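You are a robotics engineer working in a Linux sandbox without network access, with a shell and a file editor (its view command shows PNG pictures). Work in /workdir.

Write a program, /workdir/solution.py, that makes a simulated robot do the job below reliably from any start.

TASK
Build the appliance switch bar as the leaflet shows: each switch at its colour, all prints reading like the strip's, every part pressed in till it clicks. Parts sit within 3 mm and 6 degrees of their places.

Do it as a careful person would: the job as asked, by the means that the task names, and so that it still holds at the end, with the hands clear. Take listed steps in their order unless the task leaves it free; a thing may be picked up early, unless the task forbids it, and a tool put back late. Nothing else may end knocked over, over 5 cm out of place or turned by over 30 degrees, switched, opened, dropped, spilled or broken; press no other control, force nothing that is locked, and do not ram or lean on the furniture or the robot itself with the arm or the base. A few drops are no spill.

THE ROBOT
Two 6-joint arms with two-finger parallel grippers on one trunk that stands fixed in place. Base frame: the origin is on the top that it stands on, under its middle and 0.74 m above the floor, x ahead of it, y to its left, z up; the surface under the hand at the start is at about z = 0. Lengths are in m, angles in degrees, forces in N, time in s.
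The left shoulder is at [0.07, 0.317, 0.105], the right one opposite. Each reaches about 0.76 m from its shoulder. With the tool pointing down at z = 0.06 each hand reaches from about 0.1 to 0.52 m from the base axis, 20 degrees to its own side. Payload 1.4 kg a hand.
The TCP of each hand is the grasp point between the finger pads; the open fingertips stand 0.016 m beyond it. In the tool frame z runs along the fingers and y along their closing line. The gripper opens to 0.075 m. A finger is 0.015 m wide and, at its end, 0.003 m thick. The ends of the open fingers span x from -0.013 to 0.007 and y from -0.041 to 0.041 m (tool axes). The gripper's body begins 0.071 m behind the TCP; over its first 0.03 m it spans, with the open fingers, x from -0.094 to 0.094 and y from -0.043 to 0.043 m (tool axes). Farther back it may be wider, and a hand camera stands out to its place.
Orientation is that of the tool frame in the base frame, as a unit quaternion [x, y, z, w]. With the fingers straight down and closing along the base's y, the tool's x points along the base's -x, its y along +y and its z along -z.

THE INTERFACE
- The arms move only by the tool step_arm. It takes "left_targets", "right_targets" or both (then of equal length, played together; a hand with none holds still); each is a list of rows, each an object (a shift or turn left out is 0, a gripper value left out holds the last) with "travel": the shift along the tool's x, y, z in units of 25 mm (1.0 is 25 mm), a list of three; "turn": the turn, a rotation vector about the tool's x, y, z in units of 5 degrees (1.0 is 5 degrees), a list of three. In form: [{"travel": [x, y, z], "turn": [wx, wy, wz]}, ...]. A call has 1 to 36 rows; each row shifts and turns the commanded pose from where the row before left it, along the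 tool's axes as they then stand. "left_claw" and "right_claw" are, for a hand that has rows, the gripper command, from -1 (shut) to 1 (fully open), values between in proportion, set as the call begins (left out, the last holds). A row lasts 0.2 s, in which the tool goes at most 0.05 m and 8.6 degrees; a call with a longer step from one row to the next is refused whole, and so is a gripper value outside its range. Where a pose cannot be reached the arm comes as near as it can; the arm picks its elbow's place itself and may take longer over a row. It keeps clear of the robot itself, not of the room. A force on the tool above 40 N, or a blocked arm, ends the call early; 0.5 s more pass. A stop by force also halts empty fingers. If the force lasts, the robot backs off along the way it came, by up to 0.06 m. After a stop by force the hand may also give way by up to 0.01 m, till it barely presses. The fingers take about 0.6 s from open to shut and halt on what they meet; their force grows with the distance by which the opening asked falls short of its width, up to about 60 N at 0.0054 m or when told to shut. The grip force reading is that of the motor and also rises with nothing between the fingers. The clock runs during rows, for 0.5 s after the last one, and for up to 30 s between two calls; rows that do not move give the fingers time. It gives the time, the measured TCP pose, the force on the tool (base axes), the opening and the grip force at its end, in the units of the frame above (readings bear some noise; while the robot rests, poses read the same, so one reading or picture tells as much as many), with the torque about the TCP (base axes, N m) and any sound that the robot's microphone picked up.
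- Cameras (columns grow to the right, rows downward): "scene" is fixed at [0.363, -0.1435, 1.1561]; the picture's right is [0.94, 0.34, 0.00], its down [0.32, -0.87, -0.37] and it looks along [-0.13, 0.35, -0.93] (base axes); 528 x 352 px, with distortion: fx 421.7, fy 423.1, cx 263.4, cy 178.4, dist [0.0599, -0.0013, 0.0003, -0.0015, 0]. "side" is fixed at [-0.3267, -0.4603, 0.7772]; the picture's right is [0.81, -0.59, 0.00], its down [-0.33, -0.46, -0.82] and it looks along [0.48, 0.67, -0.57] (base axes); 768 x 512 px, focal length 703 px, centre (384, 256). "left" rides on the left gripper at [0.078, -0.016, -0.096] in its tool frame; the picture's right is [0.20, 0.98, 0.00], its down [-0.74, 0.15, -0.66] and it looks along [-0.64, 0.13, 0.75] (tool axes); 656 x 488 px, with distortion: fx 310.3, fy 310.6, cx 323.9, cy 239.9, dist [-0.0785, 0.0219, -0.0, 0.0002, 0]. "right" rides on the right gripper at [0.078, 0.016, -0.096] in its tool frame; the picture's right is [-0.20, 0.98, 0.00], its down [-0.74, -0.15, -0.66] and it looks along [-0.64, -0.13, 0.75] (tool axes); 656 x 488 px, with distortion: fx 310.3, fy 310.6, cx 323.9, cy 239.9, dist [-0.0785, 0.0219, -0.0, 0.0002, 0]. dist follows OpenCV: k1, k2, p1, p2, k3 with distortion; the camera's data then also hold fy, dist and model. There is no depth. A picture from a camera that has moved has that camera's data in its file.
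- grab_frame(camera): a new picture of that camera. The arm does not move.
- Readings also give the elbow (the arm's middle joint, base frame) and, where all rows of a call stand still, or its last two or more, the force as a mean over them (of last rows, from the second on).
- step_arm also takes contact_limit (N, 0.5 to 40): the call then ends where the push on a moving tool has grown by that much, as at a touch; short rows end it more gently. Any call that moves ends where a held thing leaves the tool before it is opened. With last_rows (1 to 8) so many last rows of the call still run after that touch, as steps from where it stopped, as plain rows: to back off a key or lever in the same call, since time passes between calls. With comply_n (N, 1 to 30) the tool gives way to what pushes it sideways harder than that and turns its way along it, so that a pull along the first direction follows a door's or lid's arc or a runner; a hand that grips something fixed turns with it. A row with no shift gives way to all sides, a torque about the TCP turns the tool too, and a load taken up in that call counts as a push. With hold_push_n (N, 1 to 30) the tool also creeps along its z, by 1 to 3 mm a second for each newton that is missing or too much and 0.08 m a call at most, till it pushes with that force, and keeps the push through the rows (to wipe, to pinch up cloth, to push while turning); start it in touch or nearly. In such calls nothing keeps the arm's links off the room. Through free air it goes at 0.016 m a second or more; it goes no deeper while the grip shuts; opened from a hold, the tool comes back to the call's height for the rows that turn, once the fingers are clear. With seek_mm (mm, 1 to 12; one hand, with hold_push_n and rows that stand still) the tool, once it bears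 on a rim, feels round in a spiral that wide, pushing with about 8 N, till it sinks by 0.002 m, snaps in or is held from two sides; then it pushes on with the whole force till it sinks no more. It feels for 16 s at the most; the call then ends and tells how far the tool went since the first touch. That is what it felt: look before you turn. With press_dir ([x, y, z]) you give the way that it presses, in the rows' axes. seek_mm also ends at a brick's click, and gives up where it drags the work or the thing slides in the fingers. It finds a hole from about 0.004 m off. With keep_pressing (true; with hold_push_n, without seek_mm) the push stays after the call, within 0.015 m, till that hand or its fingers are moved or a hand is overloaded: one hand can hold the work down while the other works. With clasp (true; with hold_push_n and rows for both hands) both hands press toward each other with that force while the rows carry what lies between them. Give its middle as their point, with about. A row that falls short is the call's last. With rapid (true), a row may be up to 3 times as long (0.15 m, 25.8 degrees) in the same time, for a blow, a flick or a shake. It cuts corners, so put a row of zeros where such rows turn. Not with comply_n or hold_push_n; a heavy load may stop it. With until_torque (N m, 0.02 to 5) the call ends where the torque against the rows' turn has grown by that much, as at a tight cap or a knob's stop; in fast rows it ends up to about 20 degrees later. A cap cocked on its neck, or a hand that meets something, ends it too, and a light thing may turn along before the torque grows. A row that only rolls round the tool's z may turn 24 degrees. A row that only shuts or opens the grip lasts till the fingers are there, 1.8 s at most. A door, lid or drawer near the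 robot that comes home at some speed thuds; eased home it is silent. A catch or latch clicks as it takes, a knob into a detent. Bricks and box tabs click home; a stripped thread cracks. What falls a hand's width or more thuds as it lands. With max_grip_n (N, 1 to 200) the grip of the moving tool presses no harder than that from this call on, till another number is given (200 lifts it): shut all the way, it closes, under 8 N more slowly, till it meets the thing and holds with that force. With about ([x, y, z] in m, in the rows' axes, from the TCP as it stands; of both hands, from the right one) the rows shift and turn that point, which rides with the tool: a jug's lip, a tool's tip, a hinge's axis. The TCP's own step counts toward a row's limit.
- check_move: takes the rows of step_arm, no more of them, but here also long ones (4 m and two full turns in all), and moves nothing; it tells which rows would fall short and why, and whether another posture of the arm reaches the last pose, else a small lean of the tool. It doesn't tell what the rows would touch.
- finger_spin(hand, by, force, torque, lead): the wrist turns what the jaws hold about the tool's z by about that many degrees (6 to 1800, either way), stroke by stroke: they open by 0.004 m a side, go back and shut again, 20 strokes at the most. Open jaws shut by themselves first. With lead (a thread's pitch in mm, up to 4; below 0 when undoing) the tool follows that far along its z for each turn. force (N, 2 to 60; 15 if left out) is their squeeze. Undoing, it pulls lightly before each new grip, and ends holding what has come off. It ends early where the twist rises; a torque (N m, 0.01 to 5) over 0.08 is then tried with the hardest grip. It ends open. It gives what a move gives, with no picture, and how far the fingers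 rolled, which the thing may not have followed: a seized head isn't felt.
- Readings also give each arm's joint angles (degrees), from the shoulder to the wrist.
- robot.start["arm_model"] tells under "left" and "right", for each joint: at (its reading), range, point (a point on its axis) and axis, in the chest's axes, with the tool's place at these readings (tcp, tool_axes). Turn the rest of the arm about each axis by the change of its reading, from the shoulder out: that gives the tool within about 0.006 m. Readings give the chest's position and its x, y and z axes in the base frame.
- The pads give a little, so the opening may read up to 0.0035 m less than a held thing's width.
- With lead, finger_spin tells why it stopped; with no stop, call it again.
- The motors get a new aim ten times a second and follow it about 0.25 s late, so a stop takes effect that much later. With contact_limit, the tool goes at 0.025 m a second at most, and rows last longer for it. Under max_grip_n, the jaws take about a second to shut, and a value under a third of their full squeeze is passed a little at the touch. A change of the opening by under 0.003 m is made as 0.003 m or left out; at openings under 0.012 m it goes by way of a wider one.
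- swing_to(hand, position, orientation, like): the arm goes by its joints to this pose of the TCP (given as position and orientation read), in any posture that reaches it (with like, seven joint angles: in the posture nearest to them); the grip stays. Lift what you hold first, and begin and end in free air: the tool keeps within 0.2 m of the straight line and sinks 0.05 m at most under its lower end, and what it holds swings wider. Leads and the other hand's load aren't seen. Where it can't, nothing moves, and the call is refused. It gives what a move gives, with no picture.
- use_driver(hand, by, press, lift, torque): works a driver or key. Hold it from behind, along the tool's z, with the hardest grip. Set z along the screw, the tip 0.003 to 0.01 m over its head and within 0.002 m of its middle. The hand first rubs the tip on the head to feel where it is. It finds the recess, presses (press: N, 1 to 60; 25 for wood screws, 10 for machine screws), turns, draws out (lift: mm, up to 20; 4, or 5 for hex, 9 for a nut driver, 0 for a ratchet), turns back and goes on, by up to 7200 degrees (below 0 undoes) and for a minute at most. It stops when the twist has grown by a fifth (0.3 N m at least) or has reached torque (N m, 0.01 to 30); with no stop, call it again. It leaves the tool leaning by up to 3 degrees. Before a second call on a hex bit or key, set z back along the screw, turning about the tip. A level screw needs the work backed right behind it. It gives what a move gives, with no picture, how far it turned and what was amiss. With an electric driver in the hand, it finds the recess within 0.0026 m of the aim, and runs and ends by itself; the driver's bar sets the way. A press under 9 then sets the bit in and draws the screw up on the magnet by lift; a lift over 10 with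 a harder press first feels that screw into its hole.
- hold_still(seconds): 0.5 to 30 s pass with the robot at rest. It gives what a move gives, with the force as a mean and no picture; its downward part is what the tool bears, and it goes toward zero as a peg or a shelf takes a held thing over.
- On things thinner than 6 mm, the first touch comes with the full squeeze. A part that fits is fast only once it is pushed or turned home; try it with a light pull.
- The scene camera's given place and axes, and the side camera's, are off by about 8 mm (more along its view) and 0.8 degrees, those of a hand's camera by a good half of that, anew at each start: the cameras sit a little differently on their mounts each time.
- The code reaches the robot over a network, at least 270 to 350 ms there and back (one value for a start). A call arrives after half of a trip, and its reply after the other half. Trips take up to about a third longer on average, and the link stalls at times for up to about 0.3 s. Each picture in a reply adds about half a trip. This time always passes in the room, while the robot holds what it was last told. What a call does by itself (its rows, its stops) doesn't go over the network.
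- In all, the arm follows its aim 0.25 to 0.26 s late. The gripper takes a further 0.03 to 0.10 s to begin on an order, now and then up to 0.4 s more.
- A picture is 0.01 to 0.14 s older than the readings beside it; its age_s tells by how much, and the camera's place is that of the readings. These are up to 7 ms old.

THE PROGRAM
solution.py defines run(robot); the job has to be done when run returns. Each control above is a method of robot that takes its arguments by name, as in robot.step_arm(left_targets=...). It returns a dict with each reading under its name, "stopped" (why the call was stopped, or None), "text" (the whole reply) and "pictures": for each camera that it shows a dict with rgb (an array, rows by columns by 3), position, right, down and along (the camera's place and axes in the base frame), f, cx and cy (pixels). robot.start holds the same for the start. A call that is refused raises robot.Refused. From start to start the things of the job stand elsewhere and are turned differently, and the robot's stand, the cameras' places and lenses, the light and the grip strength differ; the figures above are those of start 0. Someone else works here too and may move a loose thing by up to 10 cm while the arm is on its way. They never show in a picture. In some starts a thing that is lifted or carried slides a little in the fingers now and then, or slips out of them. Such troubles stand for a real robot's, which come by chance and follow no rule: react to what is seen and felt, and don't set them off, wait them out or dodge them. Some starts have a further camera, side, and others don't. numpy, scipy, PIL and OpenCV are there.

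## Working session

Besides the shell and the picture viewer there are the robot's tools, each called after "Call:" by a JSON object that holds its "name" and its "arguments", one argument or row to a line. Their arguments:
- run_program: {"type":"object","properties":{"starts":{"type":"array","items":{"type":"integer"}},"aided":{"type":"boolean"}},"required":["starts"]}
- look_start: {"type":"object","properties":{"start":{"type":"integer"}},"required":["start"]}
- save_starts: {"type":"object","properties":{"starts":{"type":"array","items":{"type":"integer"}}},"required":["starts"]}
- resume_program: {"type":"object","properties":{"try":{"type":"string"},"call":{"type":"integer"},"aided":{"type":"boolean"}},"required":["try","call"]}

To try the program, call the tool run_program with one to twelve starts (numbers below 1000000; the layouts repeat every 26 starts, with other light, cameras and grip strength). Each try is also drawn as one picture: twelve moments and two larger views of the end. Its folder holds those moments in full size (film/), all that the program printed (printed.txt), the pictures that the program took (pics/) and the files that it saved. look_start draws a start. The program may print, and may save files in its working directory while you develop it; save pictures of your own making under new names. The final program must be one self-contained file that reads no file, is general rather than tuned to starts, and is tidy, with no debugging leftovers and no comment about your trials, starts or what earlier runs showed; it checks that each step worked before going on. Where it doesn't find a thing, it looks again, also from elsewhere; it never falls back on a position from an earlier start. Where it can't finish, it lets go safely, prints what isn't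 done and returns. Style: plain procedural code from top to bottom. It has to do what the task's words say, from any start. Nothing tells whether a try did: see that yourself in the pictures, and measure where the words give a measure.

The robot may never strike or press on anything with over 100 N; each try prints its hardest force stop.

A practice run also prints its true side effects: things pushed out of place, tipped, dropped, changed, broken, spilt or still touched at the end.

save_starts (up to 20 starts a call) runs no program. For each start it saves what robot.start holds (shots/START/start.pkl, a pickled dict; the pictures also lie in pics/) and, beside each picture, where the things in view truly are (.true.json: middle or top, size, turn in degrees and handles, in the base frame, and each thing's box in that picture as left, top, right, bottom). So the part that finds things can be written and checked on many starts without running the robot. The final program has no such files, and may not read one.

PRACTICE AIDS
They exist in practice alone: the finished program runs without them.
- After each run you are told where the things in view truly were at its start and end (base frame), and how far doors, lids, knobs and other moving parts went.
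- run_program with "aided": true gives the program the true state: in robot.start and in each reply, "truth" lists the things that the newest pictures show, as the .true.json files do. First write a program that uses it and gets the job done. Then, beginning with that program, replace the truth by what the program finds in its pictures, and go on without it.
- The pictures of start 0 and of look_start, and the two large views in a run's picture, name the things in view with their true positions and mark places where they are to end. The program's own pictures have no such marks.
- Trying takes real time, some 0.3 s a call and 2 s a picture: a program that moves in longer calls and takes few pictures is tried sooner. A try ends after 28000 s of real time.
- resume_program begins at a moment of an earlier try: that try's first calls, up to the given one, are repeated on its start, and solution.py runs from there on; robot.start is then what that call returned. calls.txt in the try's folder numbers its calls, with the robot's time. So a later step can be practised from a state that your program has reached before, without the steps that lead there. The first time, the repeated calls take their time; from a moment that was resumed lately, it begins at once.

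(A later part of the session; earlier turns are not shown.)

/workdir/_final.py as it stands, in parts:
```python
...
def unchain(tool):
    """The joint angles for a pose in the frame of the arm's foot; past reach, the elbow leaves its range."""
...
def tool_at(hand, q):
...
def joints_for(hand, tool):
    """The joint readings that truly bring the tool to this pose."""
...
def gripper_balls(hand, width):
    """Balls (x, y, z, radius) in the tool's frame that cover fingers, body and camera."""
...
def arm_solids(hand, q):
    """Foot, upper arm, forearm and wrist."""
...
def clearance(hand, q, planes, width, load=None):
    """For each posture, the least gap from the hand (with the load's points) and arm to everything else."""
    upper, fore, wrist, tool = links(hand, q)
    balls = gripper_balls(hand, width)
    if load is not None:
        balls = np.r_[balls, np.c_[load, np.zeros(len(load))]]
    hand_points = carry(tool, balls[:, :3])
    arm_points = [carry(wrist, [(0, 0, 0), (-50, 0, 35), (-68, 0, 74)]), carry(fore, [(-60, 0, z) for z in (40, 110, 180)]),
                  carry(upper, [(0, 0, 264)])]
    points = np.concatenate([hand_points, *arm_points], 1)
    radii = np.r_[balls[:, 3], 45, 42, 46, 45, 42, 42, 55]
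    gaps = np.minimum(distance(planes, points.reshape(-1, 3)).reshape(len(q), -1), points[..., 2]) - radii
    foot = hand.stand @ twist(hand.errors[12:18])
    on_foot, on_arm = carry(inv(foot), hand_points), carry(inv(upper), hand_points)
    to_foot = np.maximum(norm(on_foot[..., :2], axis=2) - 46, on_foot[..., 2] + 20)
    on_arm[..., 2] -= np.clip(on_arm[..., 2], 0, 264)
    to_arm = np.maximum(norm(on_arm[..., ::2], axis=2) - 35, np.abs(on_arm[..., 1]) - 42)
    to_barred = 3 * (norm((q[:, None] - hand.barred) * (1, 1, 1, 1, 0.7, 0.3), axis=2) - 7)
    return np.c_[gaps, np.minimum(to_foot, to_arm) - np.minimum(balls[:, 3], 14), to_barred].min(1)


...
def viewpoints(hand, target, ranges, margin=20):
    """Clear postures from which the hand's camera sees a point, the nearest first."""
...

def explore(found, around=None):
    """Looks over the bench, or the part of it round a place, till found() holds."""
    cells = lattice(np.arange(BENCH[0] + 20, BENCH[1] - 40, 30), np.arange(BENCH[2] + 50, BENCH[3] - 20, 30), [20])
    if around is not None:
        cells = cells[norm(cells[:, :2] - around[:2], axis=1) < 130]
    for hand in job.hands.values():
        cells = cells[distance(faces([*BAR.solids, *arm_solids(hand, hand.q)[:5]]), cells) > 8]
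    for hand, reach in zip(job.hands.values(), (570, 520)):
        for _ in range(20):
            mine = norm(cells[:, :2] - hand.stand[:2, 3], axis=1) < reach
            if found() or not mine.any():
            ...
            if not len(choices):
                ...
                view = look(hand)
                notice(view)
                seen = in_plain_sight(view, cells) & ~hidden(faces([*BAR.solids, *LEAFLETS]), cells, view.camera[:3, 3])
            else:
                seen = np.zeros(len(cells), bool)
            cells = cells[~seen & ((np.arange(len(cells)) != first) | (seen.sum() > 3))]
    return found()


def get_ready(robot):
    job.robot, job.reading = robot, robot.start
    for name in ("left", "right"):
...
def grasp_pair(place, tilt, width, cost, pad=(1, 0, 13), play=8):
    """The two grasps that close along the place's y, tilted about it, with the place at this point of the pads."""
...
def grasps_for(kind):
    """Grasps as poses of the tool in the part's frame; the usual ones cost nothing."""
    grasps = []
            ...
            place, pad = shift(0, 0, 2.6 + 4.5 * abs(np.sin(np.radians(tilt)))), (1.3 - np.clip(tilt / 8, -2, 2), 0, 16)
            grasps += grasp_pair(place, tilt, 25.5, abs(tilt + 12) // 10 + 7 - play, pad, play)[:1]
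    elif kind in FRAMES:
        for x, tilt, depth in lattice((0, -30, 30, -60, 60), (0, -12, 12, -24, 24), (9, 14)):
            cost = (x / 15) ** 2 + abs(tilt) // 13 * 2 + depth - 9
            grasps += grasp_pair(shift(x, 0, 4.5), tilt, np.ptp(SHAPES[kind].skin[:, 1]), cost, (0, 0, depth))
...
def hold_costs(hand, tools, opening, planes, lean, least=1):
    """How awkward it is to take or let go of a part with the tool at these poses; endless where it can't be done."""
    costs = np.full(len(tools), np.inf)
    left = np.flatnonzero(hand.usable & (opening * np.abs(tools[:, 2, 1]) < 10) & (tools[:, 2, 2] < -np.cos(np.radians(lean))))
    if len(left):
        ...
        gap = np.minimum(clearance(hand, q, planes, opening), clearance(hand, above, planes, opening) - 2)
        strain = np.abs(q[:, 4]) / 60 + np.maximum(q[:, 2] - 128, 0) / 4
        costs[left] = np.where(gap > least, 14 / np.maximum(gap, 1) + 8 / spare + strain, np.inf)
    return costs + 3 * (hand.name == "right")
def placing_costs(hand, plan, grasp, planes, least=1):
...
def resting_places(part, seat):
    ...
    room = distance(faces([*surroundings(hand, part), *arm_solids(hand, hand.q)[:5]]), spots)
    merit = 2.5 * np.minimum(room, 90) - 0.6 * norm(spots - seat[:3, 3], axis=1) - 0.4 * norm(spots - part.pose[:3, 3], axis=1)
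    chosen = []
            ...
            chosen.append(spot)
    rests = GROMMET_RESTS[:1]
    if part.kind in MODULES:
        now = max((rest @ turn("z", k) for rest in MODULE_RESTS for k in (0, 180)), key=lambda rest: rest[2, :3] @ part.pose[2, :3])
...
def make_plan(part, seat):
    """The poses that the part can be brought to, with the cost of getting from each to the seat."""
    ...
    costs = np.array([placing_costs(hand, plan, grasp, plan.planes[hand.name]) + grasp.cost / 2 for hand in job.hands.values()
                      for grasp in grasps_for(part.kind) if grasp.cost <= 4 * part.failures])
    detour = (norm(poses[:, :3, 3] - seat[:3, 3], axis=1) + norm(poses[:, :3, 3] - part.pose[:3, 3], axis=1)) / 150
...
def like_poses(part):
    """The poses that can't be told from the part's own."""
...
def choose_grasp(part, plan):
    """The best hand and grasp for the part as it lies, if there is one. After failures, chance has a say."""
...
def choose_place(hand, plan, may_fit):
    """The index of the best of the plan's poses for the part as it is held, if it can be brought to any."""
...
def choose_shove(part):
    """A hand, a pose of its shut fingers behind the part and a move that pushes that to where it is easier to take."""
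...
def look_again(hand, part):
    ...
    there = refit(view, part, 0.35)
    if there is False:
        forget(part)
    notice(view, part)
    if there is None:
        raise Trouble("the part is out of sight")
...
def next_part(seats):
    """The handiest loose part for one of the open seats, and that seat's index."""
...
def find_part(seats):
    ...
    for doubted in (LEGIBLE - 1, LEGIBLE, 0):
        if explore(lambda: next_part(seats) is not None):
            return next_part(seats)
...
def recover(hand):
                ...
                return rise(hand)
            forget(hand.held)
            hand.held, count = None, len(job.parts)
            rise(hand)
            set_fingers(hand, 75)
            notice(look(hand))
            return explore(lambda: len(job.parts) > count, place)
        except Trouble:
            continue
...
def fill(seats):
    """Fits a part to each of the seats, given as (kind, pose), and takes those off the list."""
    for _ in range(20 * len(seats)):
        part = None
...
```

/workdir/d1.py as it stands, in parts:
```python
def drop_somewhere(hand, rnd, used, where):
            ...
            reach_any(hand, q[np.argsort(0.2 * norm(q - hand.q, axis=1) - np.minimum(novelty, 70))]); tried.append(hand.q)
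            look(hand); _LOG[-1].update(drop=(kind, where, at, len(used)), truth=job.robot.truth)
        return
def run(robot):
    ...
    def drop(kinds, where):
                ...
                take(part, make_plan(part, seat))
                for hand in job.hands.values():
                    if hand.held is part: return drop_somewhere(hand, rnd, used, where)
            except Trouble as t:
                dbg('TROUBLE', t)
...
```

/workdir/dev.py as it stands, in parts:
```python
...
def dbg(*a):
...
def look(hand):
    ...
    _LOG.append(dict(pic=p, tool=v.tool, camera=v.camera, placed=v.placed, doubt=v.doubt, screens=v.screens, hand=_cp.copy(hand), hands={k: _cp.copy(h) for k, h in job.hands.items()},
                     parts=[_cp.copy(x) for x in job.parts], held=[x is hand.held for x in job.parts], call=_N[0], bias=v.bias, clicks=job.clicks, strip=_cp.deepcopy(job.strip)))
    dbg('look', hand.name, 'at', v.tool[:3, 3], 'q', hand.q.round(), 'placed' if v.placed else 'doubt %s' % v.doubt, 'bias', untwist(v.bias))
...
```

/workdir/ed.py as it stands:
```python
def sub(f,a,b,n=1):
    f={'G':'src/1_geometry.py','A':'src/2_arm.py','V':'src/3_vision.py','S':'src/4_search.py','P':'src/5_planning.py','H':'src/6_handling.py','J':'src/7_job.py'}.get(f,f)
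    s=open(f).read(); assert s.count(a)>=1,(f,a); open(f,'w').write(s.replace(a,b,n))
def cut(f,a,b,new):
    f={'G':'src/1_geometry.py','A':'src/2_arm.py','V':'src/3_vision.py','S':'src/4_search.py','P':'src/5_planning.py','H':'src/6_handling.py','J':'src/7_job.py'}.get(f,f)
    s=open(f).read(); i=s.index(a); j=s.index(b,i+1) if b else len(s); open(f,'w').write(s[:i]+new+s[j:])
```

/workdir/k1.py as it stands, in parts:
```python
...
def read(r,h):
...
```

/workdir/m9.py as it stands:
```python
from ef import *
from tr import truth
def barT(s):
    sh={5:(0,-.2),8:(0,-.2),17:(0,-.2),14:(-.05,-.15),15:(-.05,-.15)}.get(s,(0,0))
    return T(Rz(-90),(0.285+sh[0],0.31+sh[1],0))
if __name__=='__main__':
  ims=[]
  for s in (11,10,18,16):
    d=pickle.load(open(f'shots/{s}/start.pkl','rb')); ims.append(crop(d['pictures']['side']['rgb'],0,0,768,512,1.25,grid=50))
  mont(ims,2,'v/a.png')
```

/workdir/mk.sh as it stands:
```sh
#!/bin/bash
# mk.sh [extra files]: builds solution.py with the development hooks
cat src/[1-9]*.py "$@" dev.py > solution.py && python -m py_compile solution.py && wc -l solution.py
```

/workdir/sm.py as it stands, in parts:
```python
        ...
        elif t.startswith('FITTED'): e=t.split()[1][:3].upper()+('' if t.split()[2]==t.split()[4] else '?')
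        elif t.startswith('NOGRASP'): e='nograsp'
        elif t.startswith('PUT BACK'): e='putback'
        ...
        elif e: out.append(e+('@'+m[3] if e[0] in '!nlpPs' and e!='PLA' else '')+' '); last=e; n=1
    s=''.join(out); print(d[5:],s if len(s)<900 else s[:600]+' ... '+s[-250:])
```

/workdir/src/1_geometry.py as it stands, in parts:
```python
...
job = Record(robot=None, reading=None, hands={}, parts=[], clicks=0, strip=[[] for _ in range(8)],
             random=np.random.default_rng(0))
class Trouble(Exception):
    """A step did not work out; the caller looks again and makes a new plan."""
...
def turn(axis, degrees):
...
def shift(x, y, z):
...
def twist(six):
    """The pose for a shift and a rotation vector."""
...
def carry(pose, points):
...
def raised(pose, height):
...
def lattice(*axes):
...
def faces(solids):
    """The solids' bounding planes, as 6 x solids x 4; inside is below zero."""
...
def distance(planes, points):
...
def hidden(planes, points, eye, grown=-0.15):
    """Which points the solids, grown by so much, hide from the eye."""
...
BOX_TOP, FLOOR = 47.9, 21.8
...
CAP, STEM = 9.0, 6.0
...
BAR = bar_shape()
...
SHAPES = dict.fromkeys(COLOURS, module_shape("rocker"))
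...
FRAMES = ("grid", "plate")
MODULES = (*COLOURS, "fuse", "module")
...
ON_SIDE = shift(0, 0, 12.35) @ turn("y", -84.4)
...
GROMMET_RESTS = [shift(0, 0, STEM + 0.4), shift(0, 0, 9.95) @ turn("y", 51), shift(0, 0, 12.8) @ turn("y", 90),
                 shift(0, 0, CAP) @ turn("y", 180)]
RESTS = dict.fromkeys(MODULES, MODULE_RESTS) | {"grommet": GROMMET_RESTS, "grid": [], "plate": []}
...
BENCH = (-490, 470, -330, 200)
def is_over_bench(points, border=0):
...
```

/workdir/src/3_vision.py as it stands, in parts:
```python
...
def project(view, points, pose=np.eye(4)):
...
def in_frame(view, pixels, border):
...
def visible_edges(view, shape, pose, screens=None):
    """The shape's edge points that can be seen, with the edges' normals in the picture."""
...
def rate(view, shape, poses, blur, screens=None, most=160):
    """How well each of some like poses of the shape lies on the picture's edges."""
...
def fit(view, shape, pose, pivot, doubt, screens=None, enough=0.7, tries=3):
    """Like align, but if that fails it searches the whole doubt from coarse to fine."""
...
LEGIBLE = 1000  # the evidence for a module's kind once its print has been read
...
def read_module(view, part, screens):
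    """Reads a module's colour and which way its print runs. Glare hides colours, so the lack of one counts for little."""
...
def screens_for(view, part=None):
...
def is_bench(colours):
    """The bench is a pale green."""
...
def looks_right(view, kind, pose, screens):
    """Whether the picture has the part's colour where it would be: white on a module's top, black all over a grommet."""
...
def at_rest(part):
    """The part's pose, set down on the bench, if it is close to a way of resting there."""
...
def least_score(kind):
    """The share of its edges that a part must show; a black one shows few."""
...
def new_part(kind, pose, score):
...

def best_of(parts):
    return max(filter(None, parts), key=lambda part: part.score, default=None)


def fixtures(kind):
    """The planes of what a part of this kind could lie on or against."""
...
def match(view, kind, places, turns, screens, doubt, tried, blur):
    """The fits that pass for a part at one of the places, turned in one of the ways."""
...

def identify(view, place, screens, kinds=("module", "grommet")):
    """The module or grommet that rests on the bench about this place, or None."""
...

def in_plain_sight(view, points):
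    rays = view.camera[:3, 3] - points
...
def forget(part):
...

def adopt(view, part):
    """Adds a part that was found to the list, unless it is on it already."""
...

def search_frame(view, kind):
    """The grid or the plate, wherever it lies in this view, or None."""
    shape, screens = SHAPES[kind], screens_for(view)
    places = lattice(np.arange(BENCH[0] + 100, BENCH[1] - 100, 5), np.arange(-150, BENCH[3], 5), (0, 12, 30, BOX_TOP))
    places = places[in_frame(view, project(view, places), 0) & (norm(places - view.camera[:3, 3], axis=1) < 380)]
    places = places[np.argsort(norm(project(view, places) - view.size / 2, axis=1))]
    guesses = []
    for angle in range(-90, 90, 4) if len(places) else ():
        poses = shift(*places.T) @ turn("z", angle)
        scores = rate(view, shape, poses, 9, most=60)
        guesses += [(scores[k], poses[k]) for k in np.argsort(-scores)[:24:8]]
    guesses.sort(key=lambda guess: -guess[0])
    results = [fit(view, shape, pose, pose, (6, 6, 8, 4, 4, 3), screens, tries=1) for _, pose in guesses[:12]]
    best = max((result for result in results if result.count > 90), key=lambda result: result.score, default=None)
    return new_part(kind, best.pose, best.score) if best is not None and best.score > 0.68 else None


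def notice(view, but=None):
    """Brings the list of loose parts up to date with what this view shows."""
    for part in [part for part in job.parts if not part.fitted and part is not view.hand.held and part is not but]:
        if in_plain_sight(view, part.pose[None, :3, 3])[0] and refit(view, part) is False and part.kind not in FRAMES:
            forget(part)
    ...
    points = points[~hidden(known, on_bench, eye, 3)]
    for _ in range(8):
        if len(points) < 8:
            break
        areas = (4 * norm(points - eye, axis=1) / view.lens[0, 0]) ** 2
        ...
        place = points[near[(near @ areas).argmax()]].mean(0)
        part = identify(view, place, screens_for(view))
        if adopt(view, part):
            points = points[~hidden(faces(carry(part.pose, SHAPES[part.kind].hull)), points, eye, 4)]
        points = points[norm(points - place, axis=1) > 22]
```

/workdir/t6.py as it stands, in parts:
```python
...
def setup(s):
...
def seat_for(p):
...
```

```bash
cd /workdir; python - <<'E'
from ed import *
cut('V','def best_of','def fixtures','''def best_of(parts):
    return max(parts, key=lambda part: part.score, default=None)


''')
cut('V','def identify','def in_plain_sight','''def search_resting(view, kind, place, screens):
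    """Fits of a module or grommet that rests on the bench about this place."""
    places, found = lattice(np.arange(-18, 19, 3), np.arange(-18, 19, 3), [0]) + (*place[:2], 0), []
    blur = 3 if norm(view.camera[:3, 3] - (*place[:2], 0)) > 230 else 5
    for rest in RESTS[kind]:
        angles = np.arange(0, 360 if abs(rest[2, 2]) < 0.9 else 180 if kind == "module" else 1, 10)
        turns = turn("z", angles) @ shift(*-carry(rest, (0, 0, -5 * (kind == "module")))[:2], 0) @ rest
        found += match(view, kind, places, turns, screens, (4, 4, 1, 1, 1, 8), 5 if rest is ON_SIDE else 2, blur)
    return found


def search_fallen(view, kind, screens, around=None):
    """Fits of a module or grommet in any pose, on or against whatever stands on the bench."""
    eye, bench = view.camera[:3, 3], is_bench(view.rgb)
    brightness = view.rgb.mean(2) / np.median(view.rgb.mean(2)[bench]) if bench.any() else bench
    alike = ~bench & (view.rgb[..., 0] < 1.2 * view.rgb[..., 1]) & (brightness < 0.8 if kind == "grommet" else brightness > 0.35)
    places = lattice(np.arange(*BENCH[:2], 4), np.arange(*BENCH[2:], 4), (13, 31, 70, 84))
    places = places[norm(places - eye, axis=1) < 300 if around is None else norm(places - around, axis=1) < 32]
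    places = places[in_plain_sight(view, places)]
    x, y = project(view, places).astype(int).T
    places = places[cv2.blur(alike.astype(np.float32), (25, 25))[y, x] > 0.35]
    gap = np.minimum(distance(fixtures(kind), places), places[:, 2])
    places = places[(gap > 4) & (gap < 20) & ~hidden(screens, places, eye, -3)]
    spins = Rotation.from_quat(job.random.normal(size=(200 if kind == "grommet" else 1200, 4))).as_rotvec()
    turns, found = twist(np.degrees(np.c_[0 * spins, spins])) @ shift(0, 0, 5 * (kind in MODULES)), []
    while len(places) > 5:
        near = norm(places - places[0], axis=1) < 60
        found += match(view, kind, places[near], turns, screens, (4, 4, 6, 8, 8, 8), 16, 9)
        places = places[~near]
    return [part for part in found if part.score > least_score(kind) + 0.18]


def refit(view, part, share=0.65):
    """Looks for the part close to where it was. Gives True, False, or None if that place is out of sight."""
    shape, screens = SHAPES[part.kind], screens_for(view, part)
    whole = (~hidden(shape.planes, shape.points, (inv(part.pose) @ view.camera)[:3, 3])).sum()
    if len(visible_edges(view, shape, part.pose, screens)[0]) < whole * (0.3 if part.kind in FRAMES else share):
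        return None
    pose, doubt = at_rest(part), (2.5, 2.5, 1, 1, 1, 4)
    if pose is None:
        pose, doubt = part.pose, doubt if part.kind in FRAMES and part.pose[2, 2] > 0.999 else (3, 3, 3, 4, 4, 4)
    result = fit(view, shape, pose, shift(*pose[:3, 3]), np.hypot(doubt, view.doubt), screens, 0.68, 2)
    if result.score < least_score(part.kind) or not looks_right(view, part.kind, result.pose, screens):
        return False
    part.pose, part.score = result.pose, result.score
    if part.kind in MODULES:
        read_module(view, part, screens)
    return True


def reconsider(view, part, score):
    """Whether another pose at its place suits the part better: a grommet looks much alike in all, and by a fixture a part may lean."""
    screens, place = screens_for(view, part), part.pose[:3, 3]
    rivals = search_resting(view, "grommet", place, screens) if part.kind == "grommet" else []
    if part.kind not in FRAMES and distance(fixtures(part.kind), carry(part.pose, SHAPES[part.kind].points)).min() < 8:
        rivals += search_fallen(view, part.kind, screens, place)
    best = best_of(rival for rival in rivals if rival.score > score + 0.07 and is_new(rival, part))
    if best is not None:
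        dbg('  RECONSIDERED', '%.2f -> %.2f' % (score, best.score), part.pose[2, :3], best.pose[2, :3], best.pose[:3, 3] - place)
        part.pose, part.score, part.evidence = best.pose, best.score, min(part.evidence, LEGIBLE - 1)
    return best is not None


''')
cut('V','def adopt','def search_frame','''def is_new(part, but=None):
    return is_over_bench(part.pose[:3, 3], 6) and all(
        norm(part.pose[:3, 3] - other.pose[:3, 3]) > 18 for other in job.parts if other.kind not in FRAMES and other is not but)


def adopt(view, found):
    """Adds the best of some fits to the list of parts, and gives it."""
    part = best_of(filter(is_new, found))
    if part is not None:
        if part.kind in MODULES:
            read_module(view, part, screens_for(view))
        job.parts.append(part)
    return part


''')
cut('V','def search_frame','def notice','''def search_frame(view, kind):
    """The grid or the plate, wherever it lies or leans in this view, or None."""
    shape, screens = SHAPES[kind], screens_for(view)
    places = lattice(np.arange(BENCH[0] + 100, BENCH[1] - 100, 5), np.arange(-150, BENCH[3], 5), (0, 12, 30, BOX_TOP))
    places = places[in_frame(view, project(view, places), 0) & (norm(places - view.camera[:3, 3], axis=1) < 380)]
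    places = places[np.argsort(norm(project(view, places) - view.size / 2, axis=1))]
    for roll in (0, -20, 20, -40, 40) if len(places) else ():
        guesses = []
        for angle in range(-90, 90, 4):
            poses = shift(*places.T) @ turn("z", angle) @ turn("x", roll)
            scores = rate(view, shape, poses, 9, most=60)
            guesses += [(scores[k], poses[k]) for k in np.argsort(-scores)[:24:8]]
        guesses.sort(key=lambda guess: -guess[0])
        best = best_of(result for _, pose in guesses[:12]
                       if (result := fit(view, shape, pose, pose, (6, 6, 8, 8, 5, 3), screens, tries=1)).count > 90)
        if best is not None and best.score > 0.68:
            return new_part(kind, best.pose, best.score)
    return None


''')
sub('V','''        part = identify(view, place, screens_for(view))
        if adopt(view, part):
''','''        part = adopt(view, [one for kind in ("module", "grommet") for one in search_resting(view, kind, place, screens_for(view))])
        if part is not None:
''')
# close look
sub('H','''    if there is False:
        forget(part)
    notice(view, part)
''','''    if there is not None:
        there = reconsider(view, part, part.score * there) or there
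    if there is False:
        forget(part)
    notice(view, part)
''')
# explore
sub('S','''def explore(found, around=None):
    """Looks over the bench, or the part of it round a place, till found() holds."""
''','''def explore(found, around=None, fallen=None):
    """Looks over the bench, or the part of it round a place, till found() holds.
    Failing that, the pictures are searched for a part of the fallen kind in any pose."""
''')
sub('S','''    for hand in job.hands.values():
        cells = cells[distance(faces([*BAR.solids, *arm_solids(hand, hand.q)[:5]]), cells) > 8]
''','''    cells[distance(BAR.planes, cells) < 8, 2] = 62
    for hand in job.hands.values():
        cells = cells[distance(faces(arm_solids(hand, hand.q)[:5]), cells) > 8]
    views = []
''')
sub('S','''                notice(view)
                seen =''','''                notice(view)
                views.append(view)
                seen =''')
sub('S','''(seen.sum() > 3))]
''','''(seen.sum() > 3))]
    for view in views if fallen in (*MODULES, "grommet") else ():
        if not found():
            adopt(view, search_fallen(view, fallen, screens_for(view)))
            dbg('  FALLEN', fallen, found() and (job.parts[-1].pose[:3, 3], job.parts[-1].pose[2, :3], job.parts[-1].score))
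''')
sub('J','''        if explore(lambda: next_part(seats) is not None):''','''        if explore(lambda: next_part(seats) is not None, fallen=seats[0][0]):''')
sub('J','''            forget(hand.held)
            hand.held, count = None, len(job.parts)
''','''            forget(hand.held)
            hand.held, kind, count = None, hand.held.kind, len(job.parts)
''')
sub('J','''            return explore(lambda: len(job.parts) > count, place)
''','''            return any(explore(lambda: len(job.parts) > count, around, kind) for around in (place, None))
''')
# planning
sub('P','''            grasps += grasp_pair(place, tilt, 25.5, abs(tilt + 12) // 10 + 7 - play, pad, play)[:1]
''','''            grasps += grasp_pair(place, tilt, 25.5, abs(tilt + 12) // 10 + 7 - play, pad, play)[:1]
        for tilt, play in lattice(np.arange(50, 311, 13), (7, 4)):
            grasps += grasp_pair(shift(0, 0, CAP / 2), tilt, 25.5, 11 - play, (1, 0, 15.5 if abs(tilt - 180) < 60 else 12), play)[:1]
''')
sub('P','''(opening * np.abs(tools[:, 2, 1]) < 10) &''','''(np.abs(tools[:, 2, 1]) < 0.65) &''')
sub('P','''strain = np.abs(q[:, 4]) / 60 + np.maximum(q[:, 2] - 128, 0) / 4
''','''strain = np.abs(q[:, 4]) / 60 + np.maximum(q[:, 2] - 128, 0) / 4 + np.maximum(opening * np.abs(tools[left, 2, 1]) - 6, 0)
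''')
sub('P','''    rests = GROMMET_RESTS[:1]
''','''    rests = GROMMET_RESTS[:1] + [rest @ turn("z", k) for rest in GROMMET_RESTS[1:3] for k in (0, 180) if part.pose[2, 2] < 0.5]
''')
sub('P','''if grasp.cost <= 4 * part.failures])''','''if grasp.cost <= 4 * (part.failures + (part.kind == "grommet" and part.pose[2, 2] < 0.9))])''')
sub('P','''    merit = 2.5 * np.minimum(room, 90) - 0.6''','''    merit = 2.5 * np.minimum(room, 90) + 60 * is_over_bench(spots, 130) - 0.6''')
# refusals, calibration
sub('A','''* (1, 1, 1, 1, 0.7, 0.3), axis=2) - 7)''','''* (0.4, 0.7, 1, 1, 0.7, 0.3), axis=2) - 7)''')
sub('S','''    for _ in range(8):
        q = viewpoints(hand, (nearest + (job.random.uniform(-50, 50) if sights else 0), 0, 40), (190, 230), 25 if sights else 45)
''','''    for attempt in range(10):
        target = (nearest + (job.random.uniform(-50, 50) if attempt else 0), 0, 40)
        q = viewpoints(hand, target, (190, 230) if attempt < 5 else (190, 240, 290), 25 if sights else 45 - 2 * attempt)
''')
sub('J','range(20 * len(seats))','range(20 + 20 * len(seats))')
E
cat > c1.py <<'E'

_CH = Record(rnd=None, n={}, on=False)
_follow0, _step0, _travel0 = follow, step, travel
def travel(hand, *a, **k):
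    _CH.on = hand.held is not None
    try: return _travel0(hand, *a, **k)
    finally: _CH.on = False
def step(hand, commands, **options):
    if _CH.on and hand.held is not None and len(commands) > 5 and not options:
        if _CH.rnd is None: _CH.rnd = np.random.default_rng(int(abs(job.hands['left'].stand[0, 3]) * 1000))
        kind = hand.held.kind; group = 'module' if kind in MODULES else kind
        q = unchain(inv(hand.foot) @ np.array(commands)); at = (tool_at(hand, q) @ hand.grip)[:, :3, 3]
        ok = np.arange(len(at)) < len(at) - 4; ok[:2] = False
        if group == 'module': ok &= (np.abs(at[:, 0]) < 180) & (np.abs(at[:, 1]) < 70) | (np.abs(at[:, 0]) < 280) & (at[:, 1] > 70)
        if ok.any() and _CH.n.get(group, 0) < DROPS[group] and _CH.rnd.random() < (0.45 if group == 'module' else 0.7):
            _CH.n[group] = _CH.n.get(group, 0) + 1; r = _CH.rnd.choice(np.flatnonzero(ok))
            _step0(hand, commands[:r + 1]); _step0(hand, commands[r:r + 4], **{hand.name + '_claw': 1.0}); _step0(hand, [np.eye(4)] * 5, **{hand.name + '_claw': -1.0})
            hand.anchored = False; dbg('DROP', kind, at[r])
            raise Trouble('left the tool')
    return _step0(hand, commands, **options)
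E
echo "DROPS = dict(module=3, grommet=2, grid=1, plate=1)" > c2.py
python - <<'E'
s=open('sm.py').read()
if 'DROP' not in s:
    s=s.replace("        elif t.startswith('NOGRASP')","        elif t.startswith('DROP'): e='\\n   DROP-'+t.split()[1][:3]\n        elif t.startswith('RECONS'): e='recons'\n        elif t.startswith('FALLEN'): e='fallen'+('?' if 'False' in t else '')\n        elif t.startswith('NOGRASP')").replace("len(s)<900","len(s)<1300")
    open('sm.py','w').write(s)
s=open('dev.py').read()
s=s.replace("strip=_cp.deepcopy(job.strip)))","strip=_cp.deepcopy(job.strip), truth=job.robot.truth))") if 'truth=job' not in s else s
open('dev.py','w').write(s)
E
./mk.sh c1.py c2.py; cat t6.py | head -40
```

```text
1858 solution.py
exec(open("pv.py").read().split("if __name__")[0])
import time
from tr import truth
from m9 import barT
def setup(s):
    d=pickle.load(open(f'shots/{s}/start.pkl','rb')); job.reading=d
    for n in ('left','right'): set_up_hand(n)
    take_reading(d); B=barT(s); B[:3,3]*=1000
    for h in job.hands.values(): h.stand=inv(B)@h.foot; h.q=h.aim=h.aside; h.errors=0*ERROR_SIZES; h.errors[3]=2
    job.parts=[new_part(k,p,0) for k,p in RACK_PLACES.items()]
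    for t in truth(s):
        c=carry(inv(B),np.array(t['centre'])*1000)
        if 'module' in t['name']: job.parts.append(new_part(t['name'].split()[0],shift(c[0],c[1],0)@turn('z',t['yaw']-90)@shift(4.5,0,0)@ON_SIDE,0))
        if 'grommet' in t['name']: job.parts.append(new_part('grommet',shift(c[0],c[1],STEM),0))
def seat_for(p):
    return {'grommet':shift(60*np.sign(p.pose[0,3]),0,FLOOR),'grid':shift(0,0,BOX_TOP),'plate':shift(0,0,BOX_TOP+GRID_THICK)}.get(p.kind,shift(SLOTS[{'red':0,'blue':2,'green':4,'yellow':6,'fuse':7}.get(p.kind,0)],0,BOX_TOP+GRID_THICK))
if __name__=='__main__':
  for s in range(int(sys.argv[1]),int(sys.argv[2])):
    setup(s); out=[]
    for p in job.parts:
        old=p.pose; o=''
        for k in range(12):
            plan=make_plan(p,seat_for(p))
            h,g=choose_grasp(p,plan)
            if h is None:
                if p.failures<1: p.failures+=1; o+='?'; continue
                try:
                    h,t,m=choose_shove(p); p.pose=shift(*m*40/norm(m))@p.pose; p.failures=0; o+='S%s%s'%(h.name[0],m[:2].round()); continue
                except Trouble: pass
                o+='!!%s r%.0f'%(p.pose[:2,3].round(),norm(p.pose[:2,3]-job.hands['left'].stand[:2,3])); break
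            q0=joints_for(h,p.pose@g.tool); c0=clearance(h,q0[None],faces(surroundings(h,p)),g.opening)[0]
            h.grip=inv(g.tool); h.grasp=g; h.held=p; sv=h.q; h.q=q0
            i=choose_place(h,plan,True); p.pose=plan.poses[i]; h.held=None; h.q=sv
            o+=h.name[0].upper() if g.cost>=6 else h.name[0]
            if c0<2.5: o+='(%.1f)'%c0
            if plan.is_seat[i]: break
        p.pose=old; p.failures=0; out.append(p.kind[:3]+':'+o)
    print(s,' '.join(out),flush=True)
```

```bash
cd /workdir; cat > t47.py <<'E'
exec(open("t6.py").read().split("if __name__=='__main__'")[0])
rnd=np.random.default_rng(int(sys.argv[1]))
for s in range(int(sys.argv[1]),int(sys.argv[2])):
    setup(s); out=[]
    for p in [p for p in job.parts if p.kind=='grommet']:
      for r in (1,2,3):
        old=p.pose; p.pose=shift(*old[:2,3],0)@turn('z',rnd.uniform(0,360))@GROMMET_RESTS[r]; o='';t=time.time()
        for k in range(10):
            plan=make_plan(p,seat_for(p)); h,g=choose_grasp(p,plan)
            if h is None:
                if p.failures<1: p.failures+=1; o+='?'; continue
                try: h,_,m=choose_shove(p); p.pose=shift(*m*40/norm(m))@p.pose; p.failures=0; o+='S'; continue
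                except Trouble: o+='!!'; break
            q0=joints_for(h,p.pose@g.tool); h.grip=inv(g.tool); h.grasp=g; h.held=p; sv=h.q; h.q=q0
            i=choose_place(h,plan,True); p.pose=plan.poses[i]; h.held=None; h.q=sv
            o+='%s%.0f'%(h.name[0],np.degrees(np.arccos(np.clip(p.pose[2,2],-1,1))))
            if plan.is_seat[i]: break
        p.pose=old; p.failures=0; out.append('%d:%s(%.0fs)'%(r,o,time.time()-t))
    print(s,' '.join(out),flush=True)
E
export OMP_NUM_THREADS=1; (timeout 500 python t47.py 0 5 > o1.txt 2>&1 & timeout 500 python t47.py 14 19 > o2.txt 2>&1; wait); cat o1.txt o2.txt
```

```text
0 1:l0l0(2s) 2:l51l0(4s) 3:?S?S?S?S?S(55s) 1:r0l0(2s) 2:l51l0(4s) 3:?S?S?S?S?S(47s)
1 1:l0l0(2s) 2:r51l0(5s) 3:?S?S?S?S?S(48s) 1:l0(1s) 2:l51l0(4s) 3:?S?S?S?S?S(50s)
2 1:l0l0(2s) 2:l90l51l0(7s) 3:?S?S?S?S?S(53s) 1:r0l0(1s) 2:l51l0(4s) 3:?S?S?S?S?S(48s)
3 1:l0l0(2s) 2:l51l0(4s) 3:?S?S?S?S?S(51s) 1:r0l0(2s) 2:r51l0(5s) 3:?S?S?S?S?S(51s)
14 1:?S?S?S?S?S(20s) 2:l51l0(4s) 3:?S?S?S?S?S(49s) 1:l0l0(2s) 2:r90l51l0(7s) 3:?S?S?S?S?S(50s)
15 1:r0l0(1s) 2:r51l0(4s) 3:?S?S?S?S?S(45s) 1:r0(1s) 2:l51l0(6s) 3:?S?S?S?S?S(51s)
16 1:?S?Sl0l0(8s) 2:l51l0(4s) 3:?S?S?S?S?S(52s) 1:l0l0(2s) 2:l90l51l0(7s) 3:?S?S?S?S?S(55s)
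17 1:r0l0(2s) 2:r90r51l0(8s) 3:?S?S?S?S?S(44s) 1:r0(1s) 2:r51l0(4s) 3:?S?S?S?S?S(51s)
```

```bash
cd /workdir; python - <<'E'
from ed import *
sub('P','''        for tilt, play in lattice(np.arange(50, 311, 13), (7, 4)):
            grasps += grasp_pair(shift(0, 0, CAP / 2), tilt, 25.5, 11 - play, (1, 0, 15.5 if abs(tilt - 180) < 60 else 12), play)[:1]
''','''        for tilt, play in lattice(np.arange(48, 313, 12), (7, 4)):
            height, depth = (CAP / 2, 12) if abs(tilt - 180) > 55 else (CAP - 2.4 - 6.5 * abs(np.sin(np.radians(tilt))), 16)
            grasps += grasp_pair(shift(0, 0, height), tilt, 25.5, 11 - play, (1.3, 0, depth), play)[:1]
''')
E
sed -i 's/for r in (1,2,3)/for r in (3,)/; s/range(10)/range(7)/' t47.py
export OMP_NUM_THREADS=1; (timeout 400 python t47.py 0 5 > o1.txt 2>&1 & timeout 400 python t47.py 14 19 > o2.txt 2>&1; wait); cat o1.txt o2.txt
```

```text
0 3:?S?S?S?(39s) 3:?S?S?S?(35s)
1 3:?S?S?S?(35s) 3:?S?S?S?(34s)
2 3:?S?S?S?(34s) 3:?S?S?S?(35s)
3 3:?S?S?S?(35s) 3:?S?S?S?(36s)
4 3:?S?S?S?(27s) 3:?S?S?S?(33s)
14 3:?S?S?S?(38s) 3:?S?S?S?(42s)
15 3:?S?S?S?(37s) 3:?S?S?S?(35s)
16 3:?S?S?S?(37s) 3:?S?S?S?(34s)
17 3:?S?S?S?(28s) 3:?S?S?S?(36s)
18 3:?S?S?S?(37s) 3:?S?S?S?(34s)
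```

```bash
cd /workdir; cat > t48.py <<'E'
exec(open("t6.py").read().split("if __name__=='__main__'")[0])
setup(2); p=[p for p in job.parts if p.kind=='grommet'][0]; p.pose=shift(250,-60,0)@GROMMET_RESTS[3]
job.parts=[q for q in job.parts if q is p or q.kind in FRAMES]
plan=make_plan(p,seat_for(p)); h=job.hands['left']
tilt=np.degrees(np.arccos(np.clip(plan.poses[:,2,2],-1,1))).round()
print({t:plan.to_go[(tilt==t)&~plan.is_seat].min().round() for t in set(tilt)})
for g in grasps_for('grommet'):
    if g.opening<39: continue
    c=hold_costs(h,like_poses(p)@g.tool,g.opening,plan.planes['left'],56).min(); pc=placing_costs(h,plan,g,plan.planes['left'])
    low=(carry(p.pose@g.tool,gripper_balls(h,g.opening)[:,:3])[:,2]-gripper_balls(h,g.opening)[:,3]).min()
    print((-g.tool[:3,2]).round(2),'low %.1f'%low,'%.1f'%c,[('%.0f'%pc[(tilt==t)&~plan.is_seat].min()) for t in (0,51,90)])
E
OMP_NUM_THREADS=1 python t48.py
```

```text
{np.float64(0.0): np.float64(22.0), np.float64(90.0): np.float64(46.0), np.float64(51.0): np.float64(23.0)}
[-0.28 -0.    0.96] low -238.3 inf ['2', '3', 'inf']
[-0.14 -0.    0.99] low -236.8 inf ['2', 'inf', 'inf']
[-0. -0.  1.] low -231.6 inf ['2', 'inf', 'inf']
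[-0.42 -0.    0.91] low -235.1 inf ['2', '2', 'inf']
[ 0.21 -0.    0.98] low -219.1 inf ['2', '3', 'inf']
[-0.57 -0.    0.82] low -225.9 inf ['2', '2', 'inf']
[ 0.41 -0.    0.91] low -198.9 inf ['2', '2', 'inf']
[ 0.57 -0.    0.82] low -173.9 inf ['2', '1', 'inf']
[ 0.74 -0.    0.67] low -154.6 inf ['inf', '2', '3']
[ 0.87 -0.    0.5 ] low -145.3 inf ['inf', '2', '2']
[ 0.95 -0.    0.31] low -130.4 inf ['inf', '3', '2']
[ 0.99 -0.    0.1 ] low -110.7 inf ['inf', '3', '2']
[ 0.99 -0.   -0.1 ] low -86.9 inf ['inf', 'inf', '2']
[ 0.95 -0.   -0.31] low -60.1 inf ['inf', 'inf', '3']
[ 0.87 -0.   -0.5 ] low -31.5 inf ['inf', 'inf', '3']
[ 0.74 -0.   -0.67] low 2.5 9.3 ['inf', 'inf', 'inf']
[ 0.59 -0.   -0.81] low 2.5 6.4 ['inf', 'inf', 'inf']
[ 0.41 -0.   -0.91] low 2.5 6.2 ['inf', 'inf', 'inf']
[ 0.21 -0.   -0.98] low 2.4 6.0 ['inf', 'inf', 'inf']
[ 0. -0. -1.] low 2.4 6.1 ['inf', 'inf', 'inf']
[-0.21 -0.   -0.98] low 2.4 6.2 ['inf', 'inf', 'inf']
[-0.41 -0.   -0.91] low 2.5 6.3 ['inf', 'inf', 'inf']
[-0.59 -0.   -0.81] low 2.5 7.2 ['inf', 'inf', 'inf']
[-0.74 -0.   -0.67] low -17.4 inf ['inf', 'inf', '2']
[-0.87 -0.   -0.5 ] low -44.6 inf ['inf', 'inf', '2']
[-0.95 -0.   -0.31] low -64.3 inf ['inf', 'inf', '2']
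[-0.99 -0.   -0.1 ] low -82.3 inf ['inf', '3', '2']
[-0.99 -0.    0.1 ] low -102.6 inf ['inf', '3', '2']
[-0.95 -0.    0.31] low -139.9 inf ['inf', '2', '3']
[-0.87 -0.    0.5 ] low -172.7 inf ['inf', '2', '3']
[-0.74 -0.    0.67] low -199.6 inf ['5', '2', 'inf']
```

```bash
cd /workdir; python - <<'E'
from ed import *
sub('P','''    rests = GROMMET_RESTS[:1] + [rest @ turn("z", k) for rest in GROMMET_RESTS[1:3] for k in (0, 180) if part.pose[2, 2] < 0.5]
''','''    standing, tipped, on_edge, _ = GROMMET_RESTS
    halfway = (tipped, raised(on_edge @ turn("y", 5), 2.7)) if part.pose[2, 2] < 0.5 else ()
    rests = [standing] + [rest @ turn("z", k) for rest in halfway for k in (0, 180)]
''')
E
export OMP_NUM_THREADS=1; (timeout 400 python t47.py 0 4 > o1.txt 2>&1 & timeout 400 python t47.py 14 18 > o2.txt 2>&1; wait); cat o1.txt o2.txt
```

```text
0 3:l95l51l0(11s) 3:l95l51l0(10s)
1 3:l95l51l0(9s) 3:l95l51l0(9s)
2 3:l95l51l0(10s) 3:l95l51l0(10s)
3 3:r95l51l0(11s) 3:r95l51l0(10s)
14 3:l95r51l0(11s) 3:r95l51r0(9s)
15 3:r95l51l0(8s) 3:l95l51l0(9s)
16 3:l95l51l0(12s) 3:l95l51l0(10s)
17 3:r95l51l0(8s) 3:r95l51l0(10s)
```

```bash
cd /workdir; ./mk.sh c1.py c2.py
```

```text
1861 solution.py
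```

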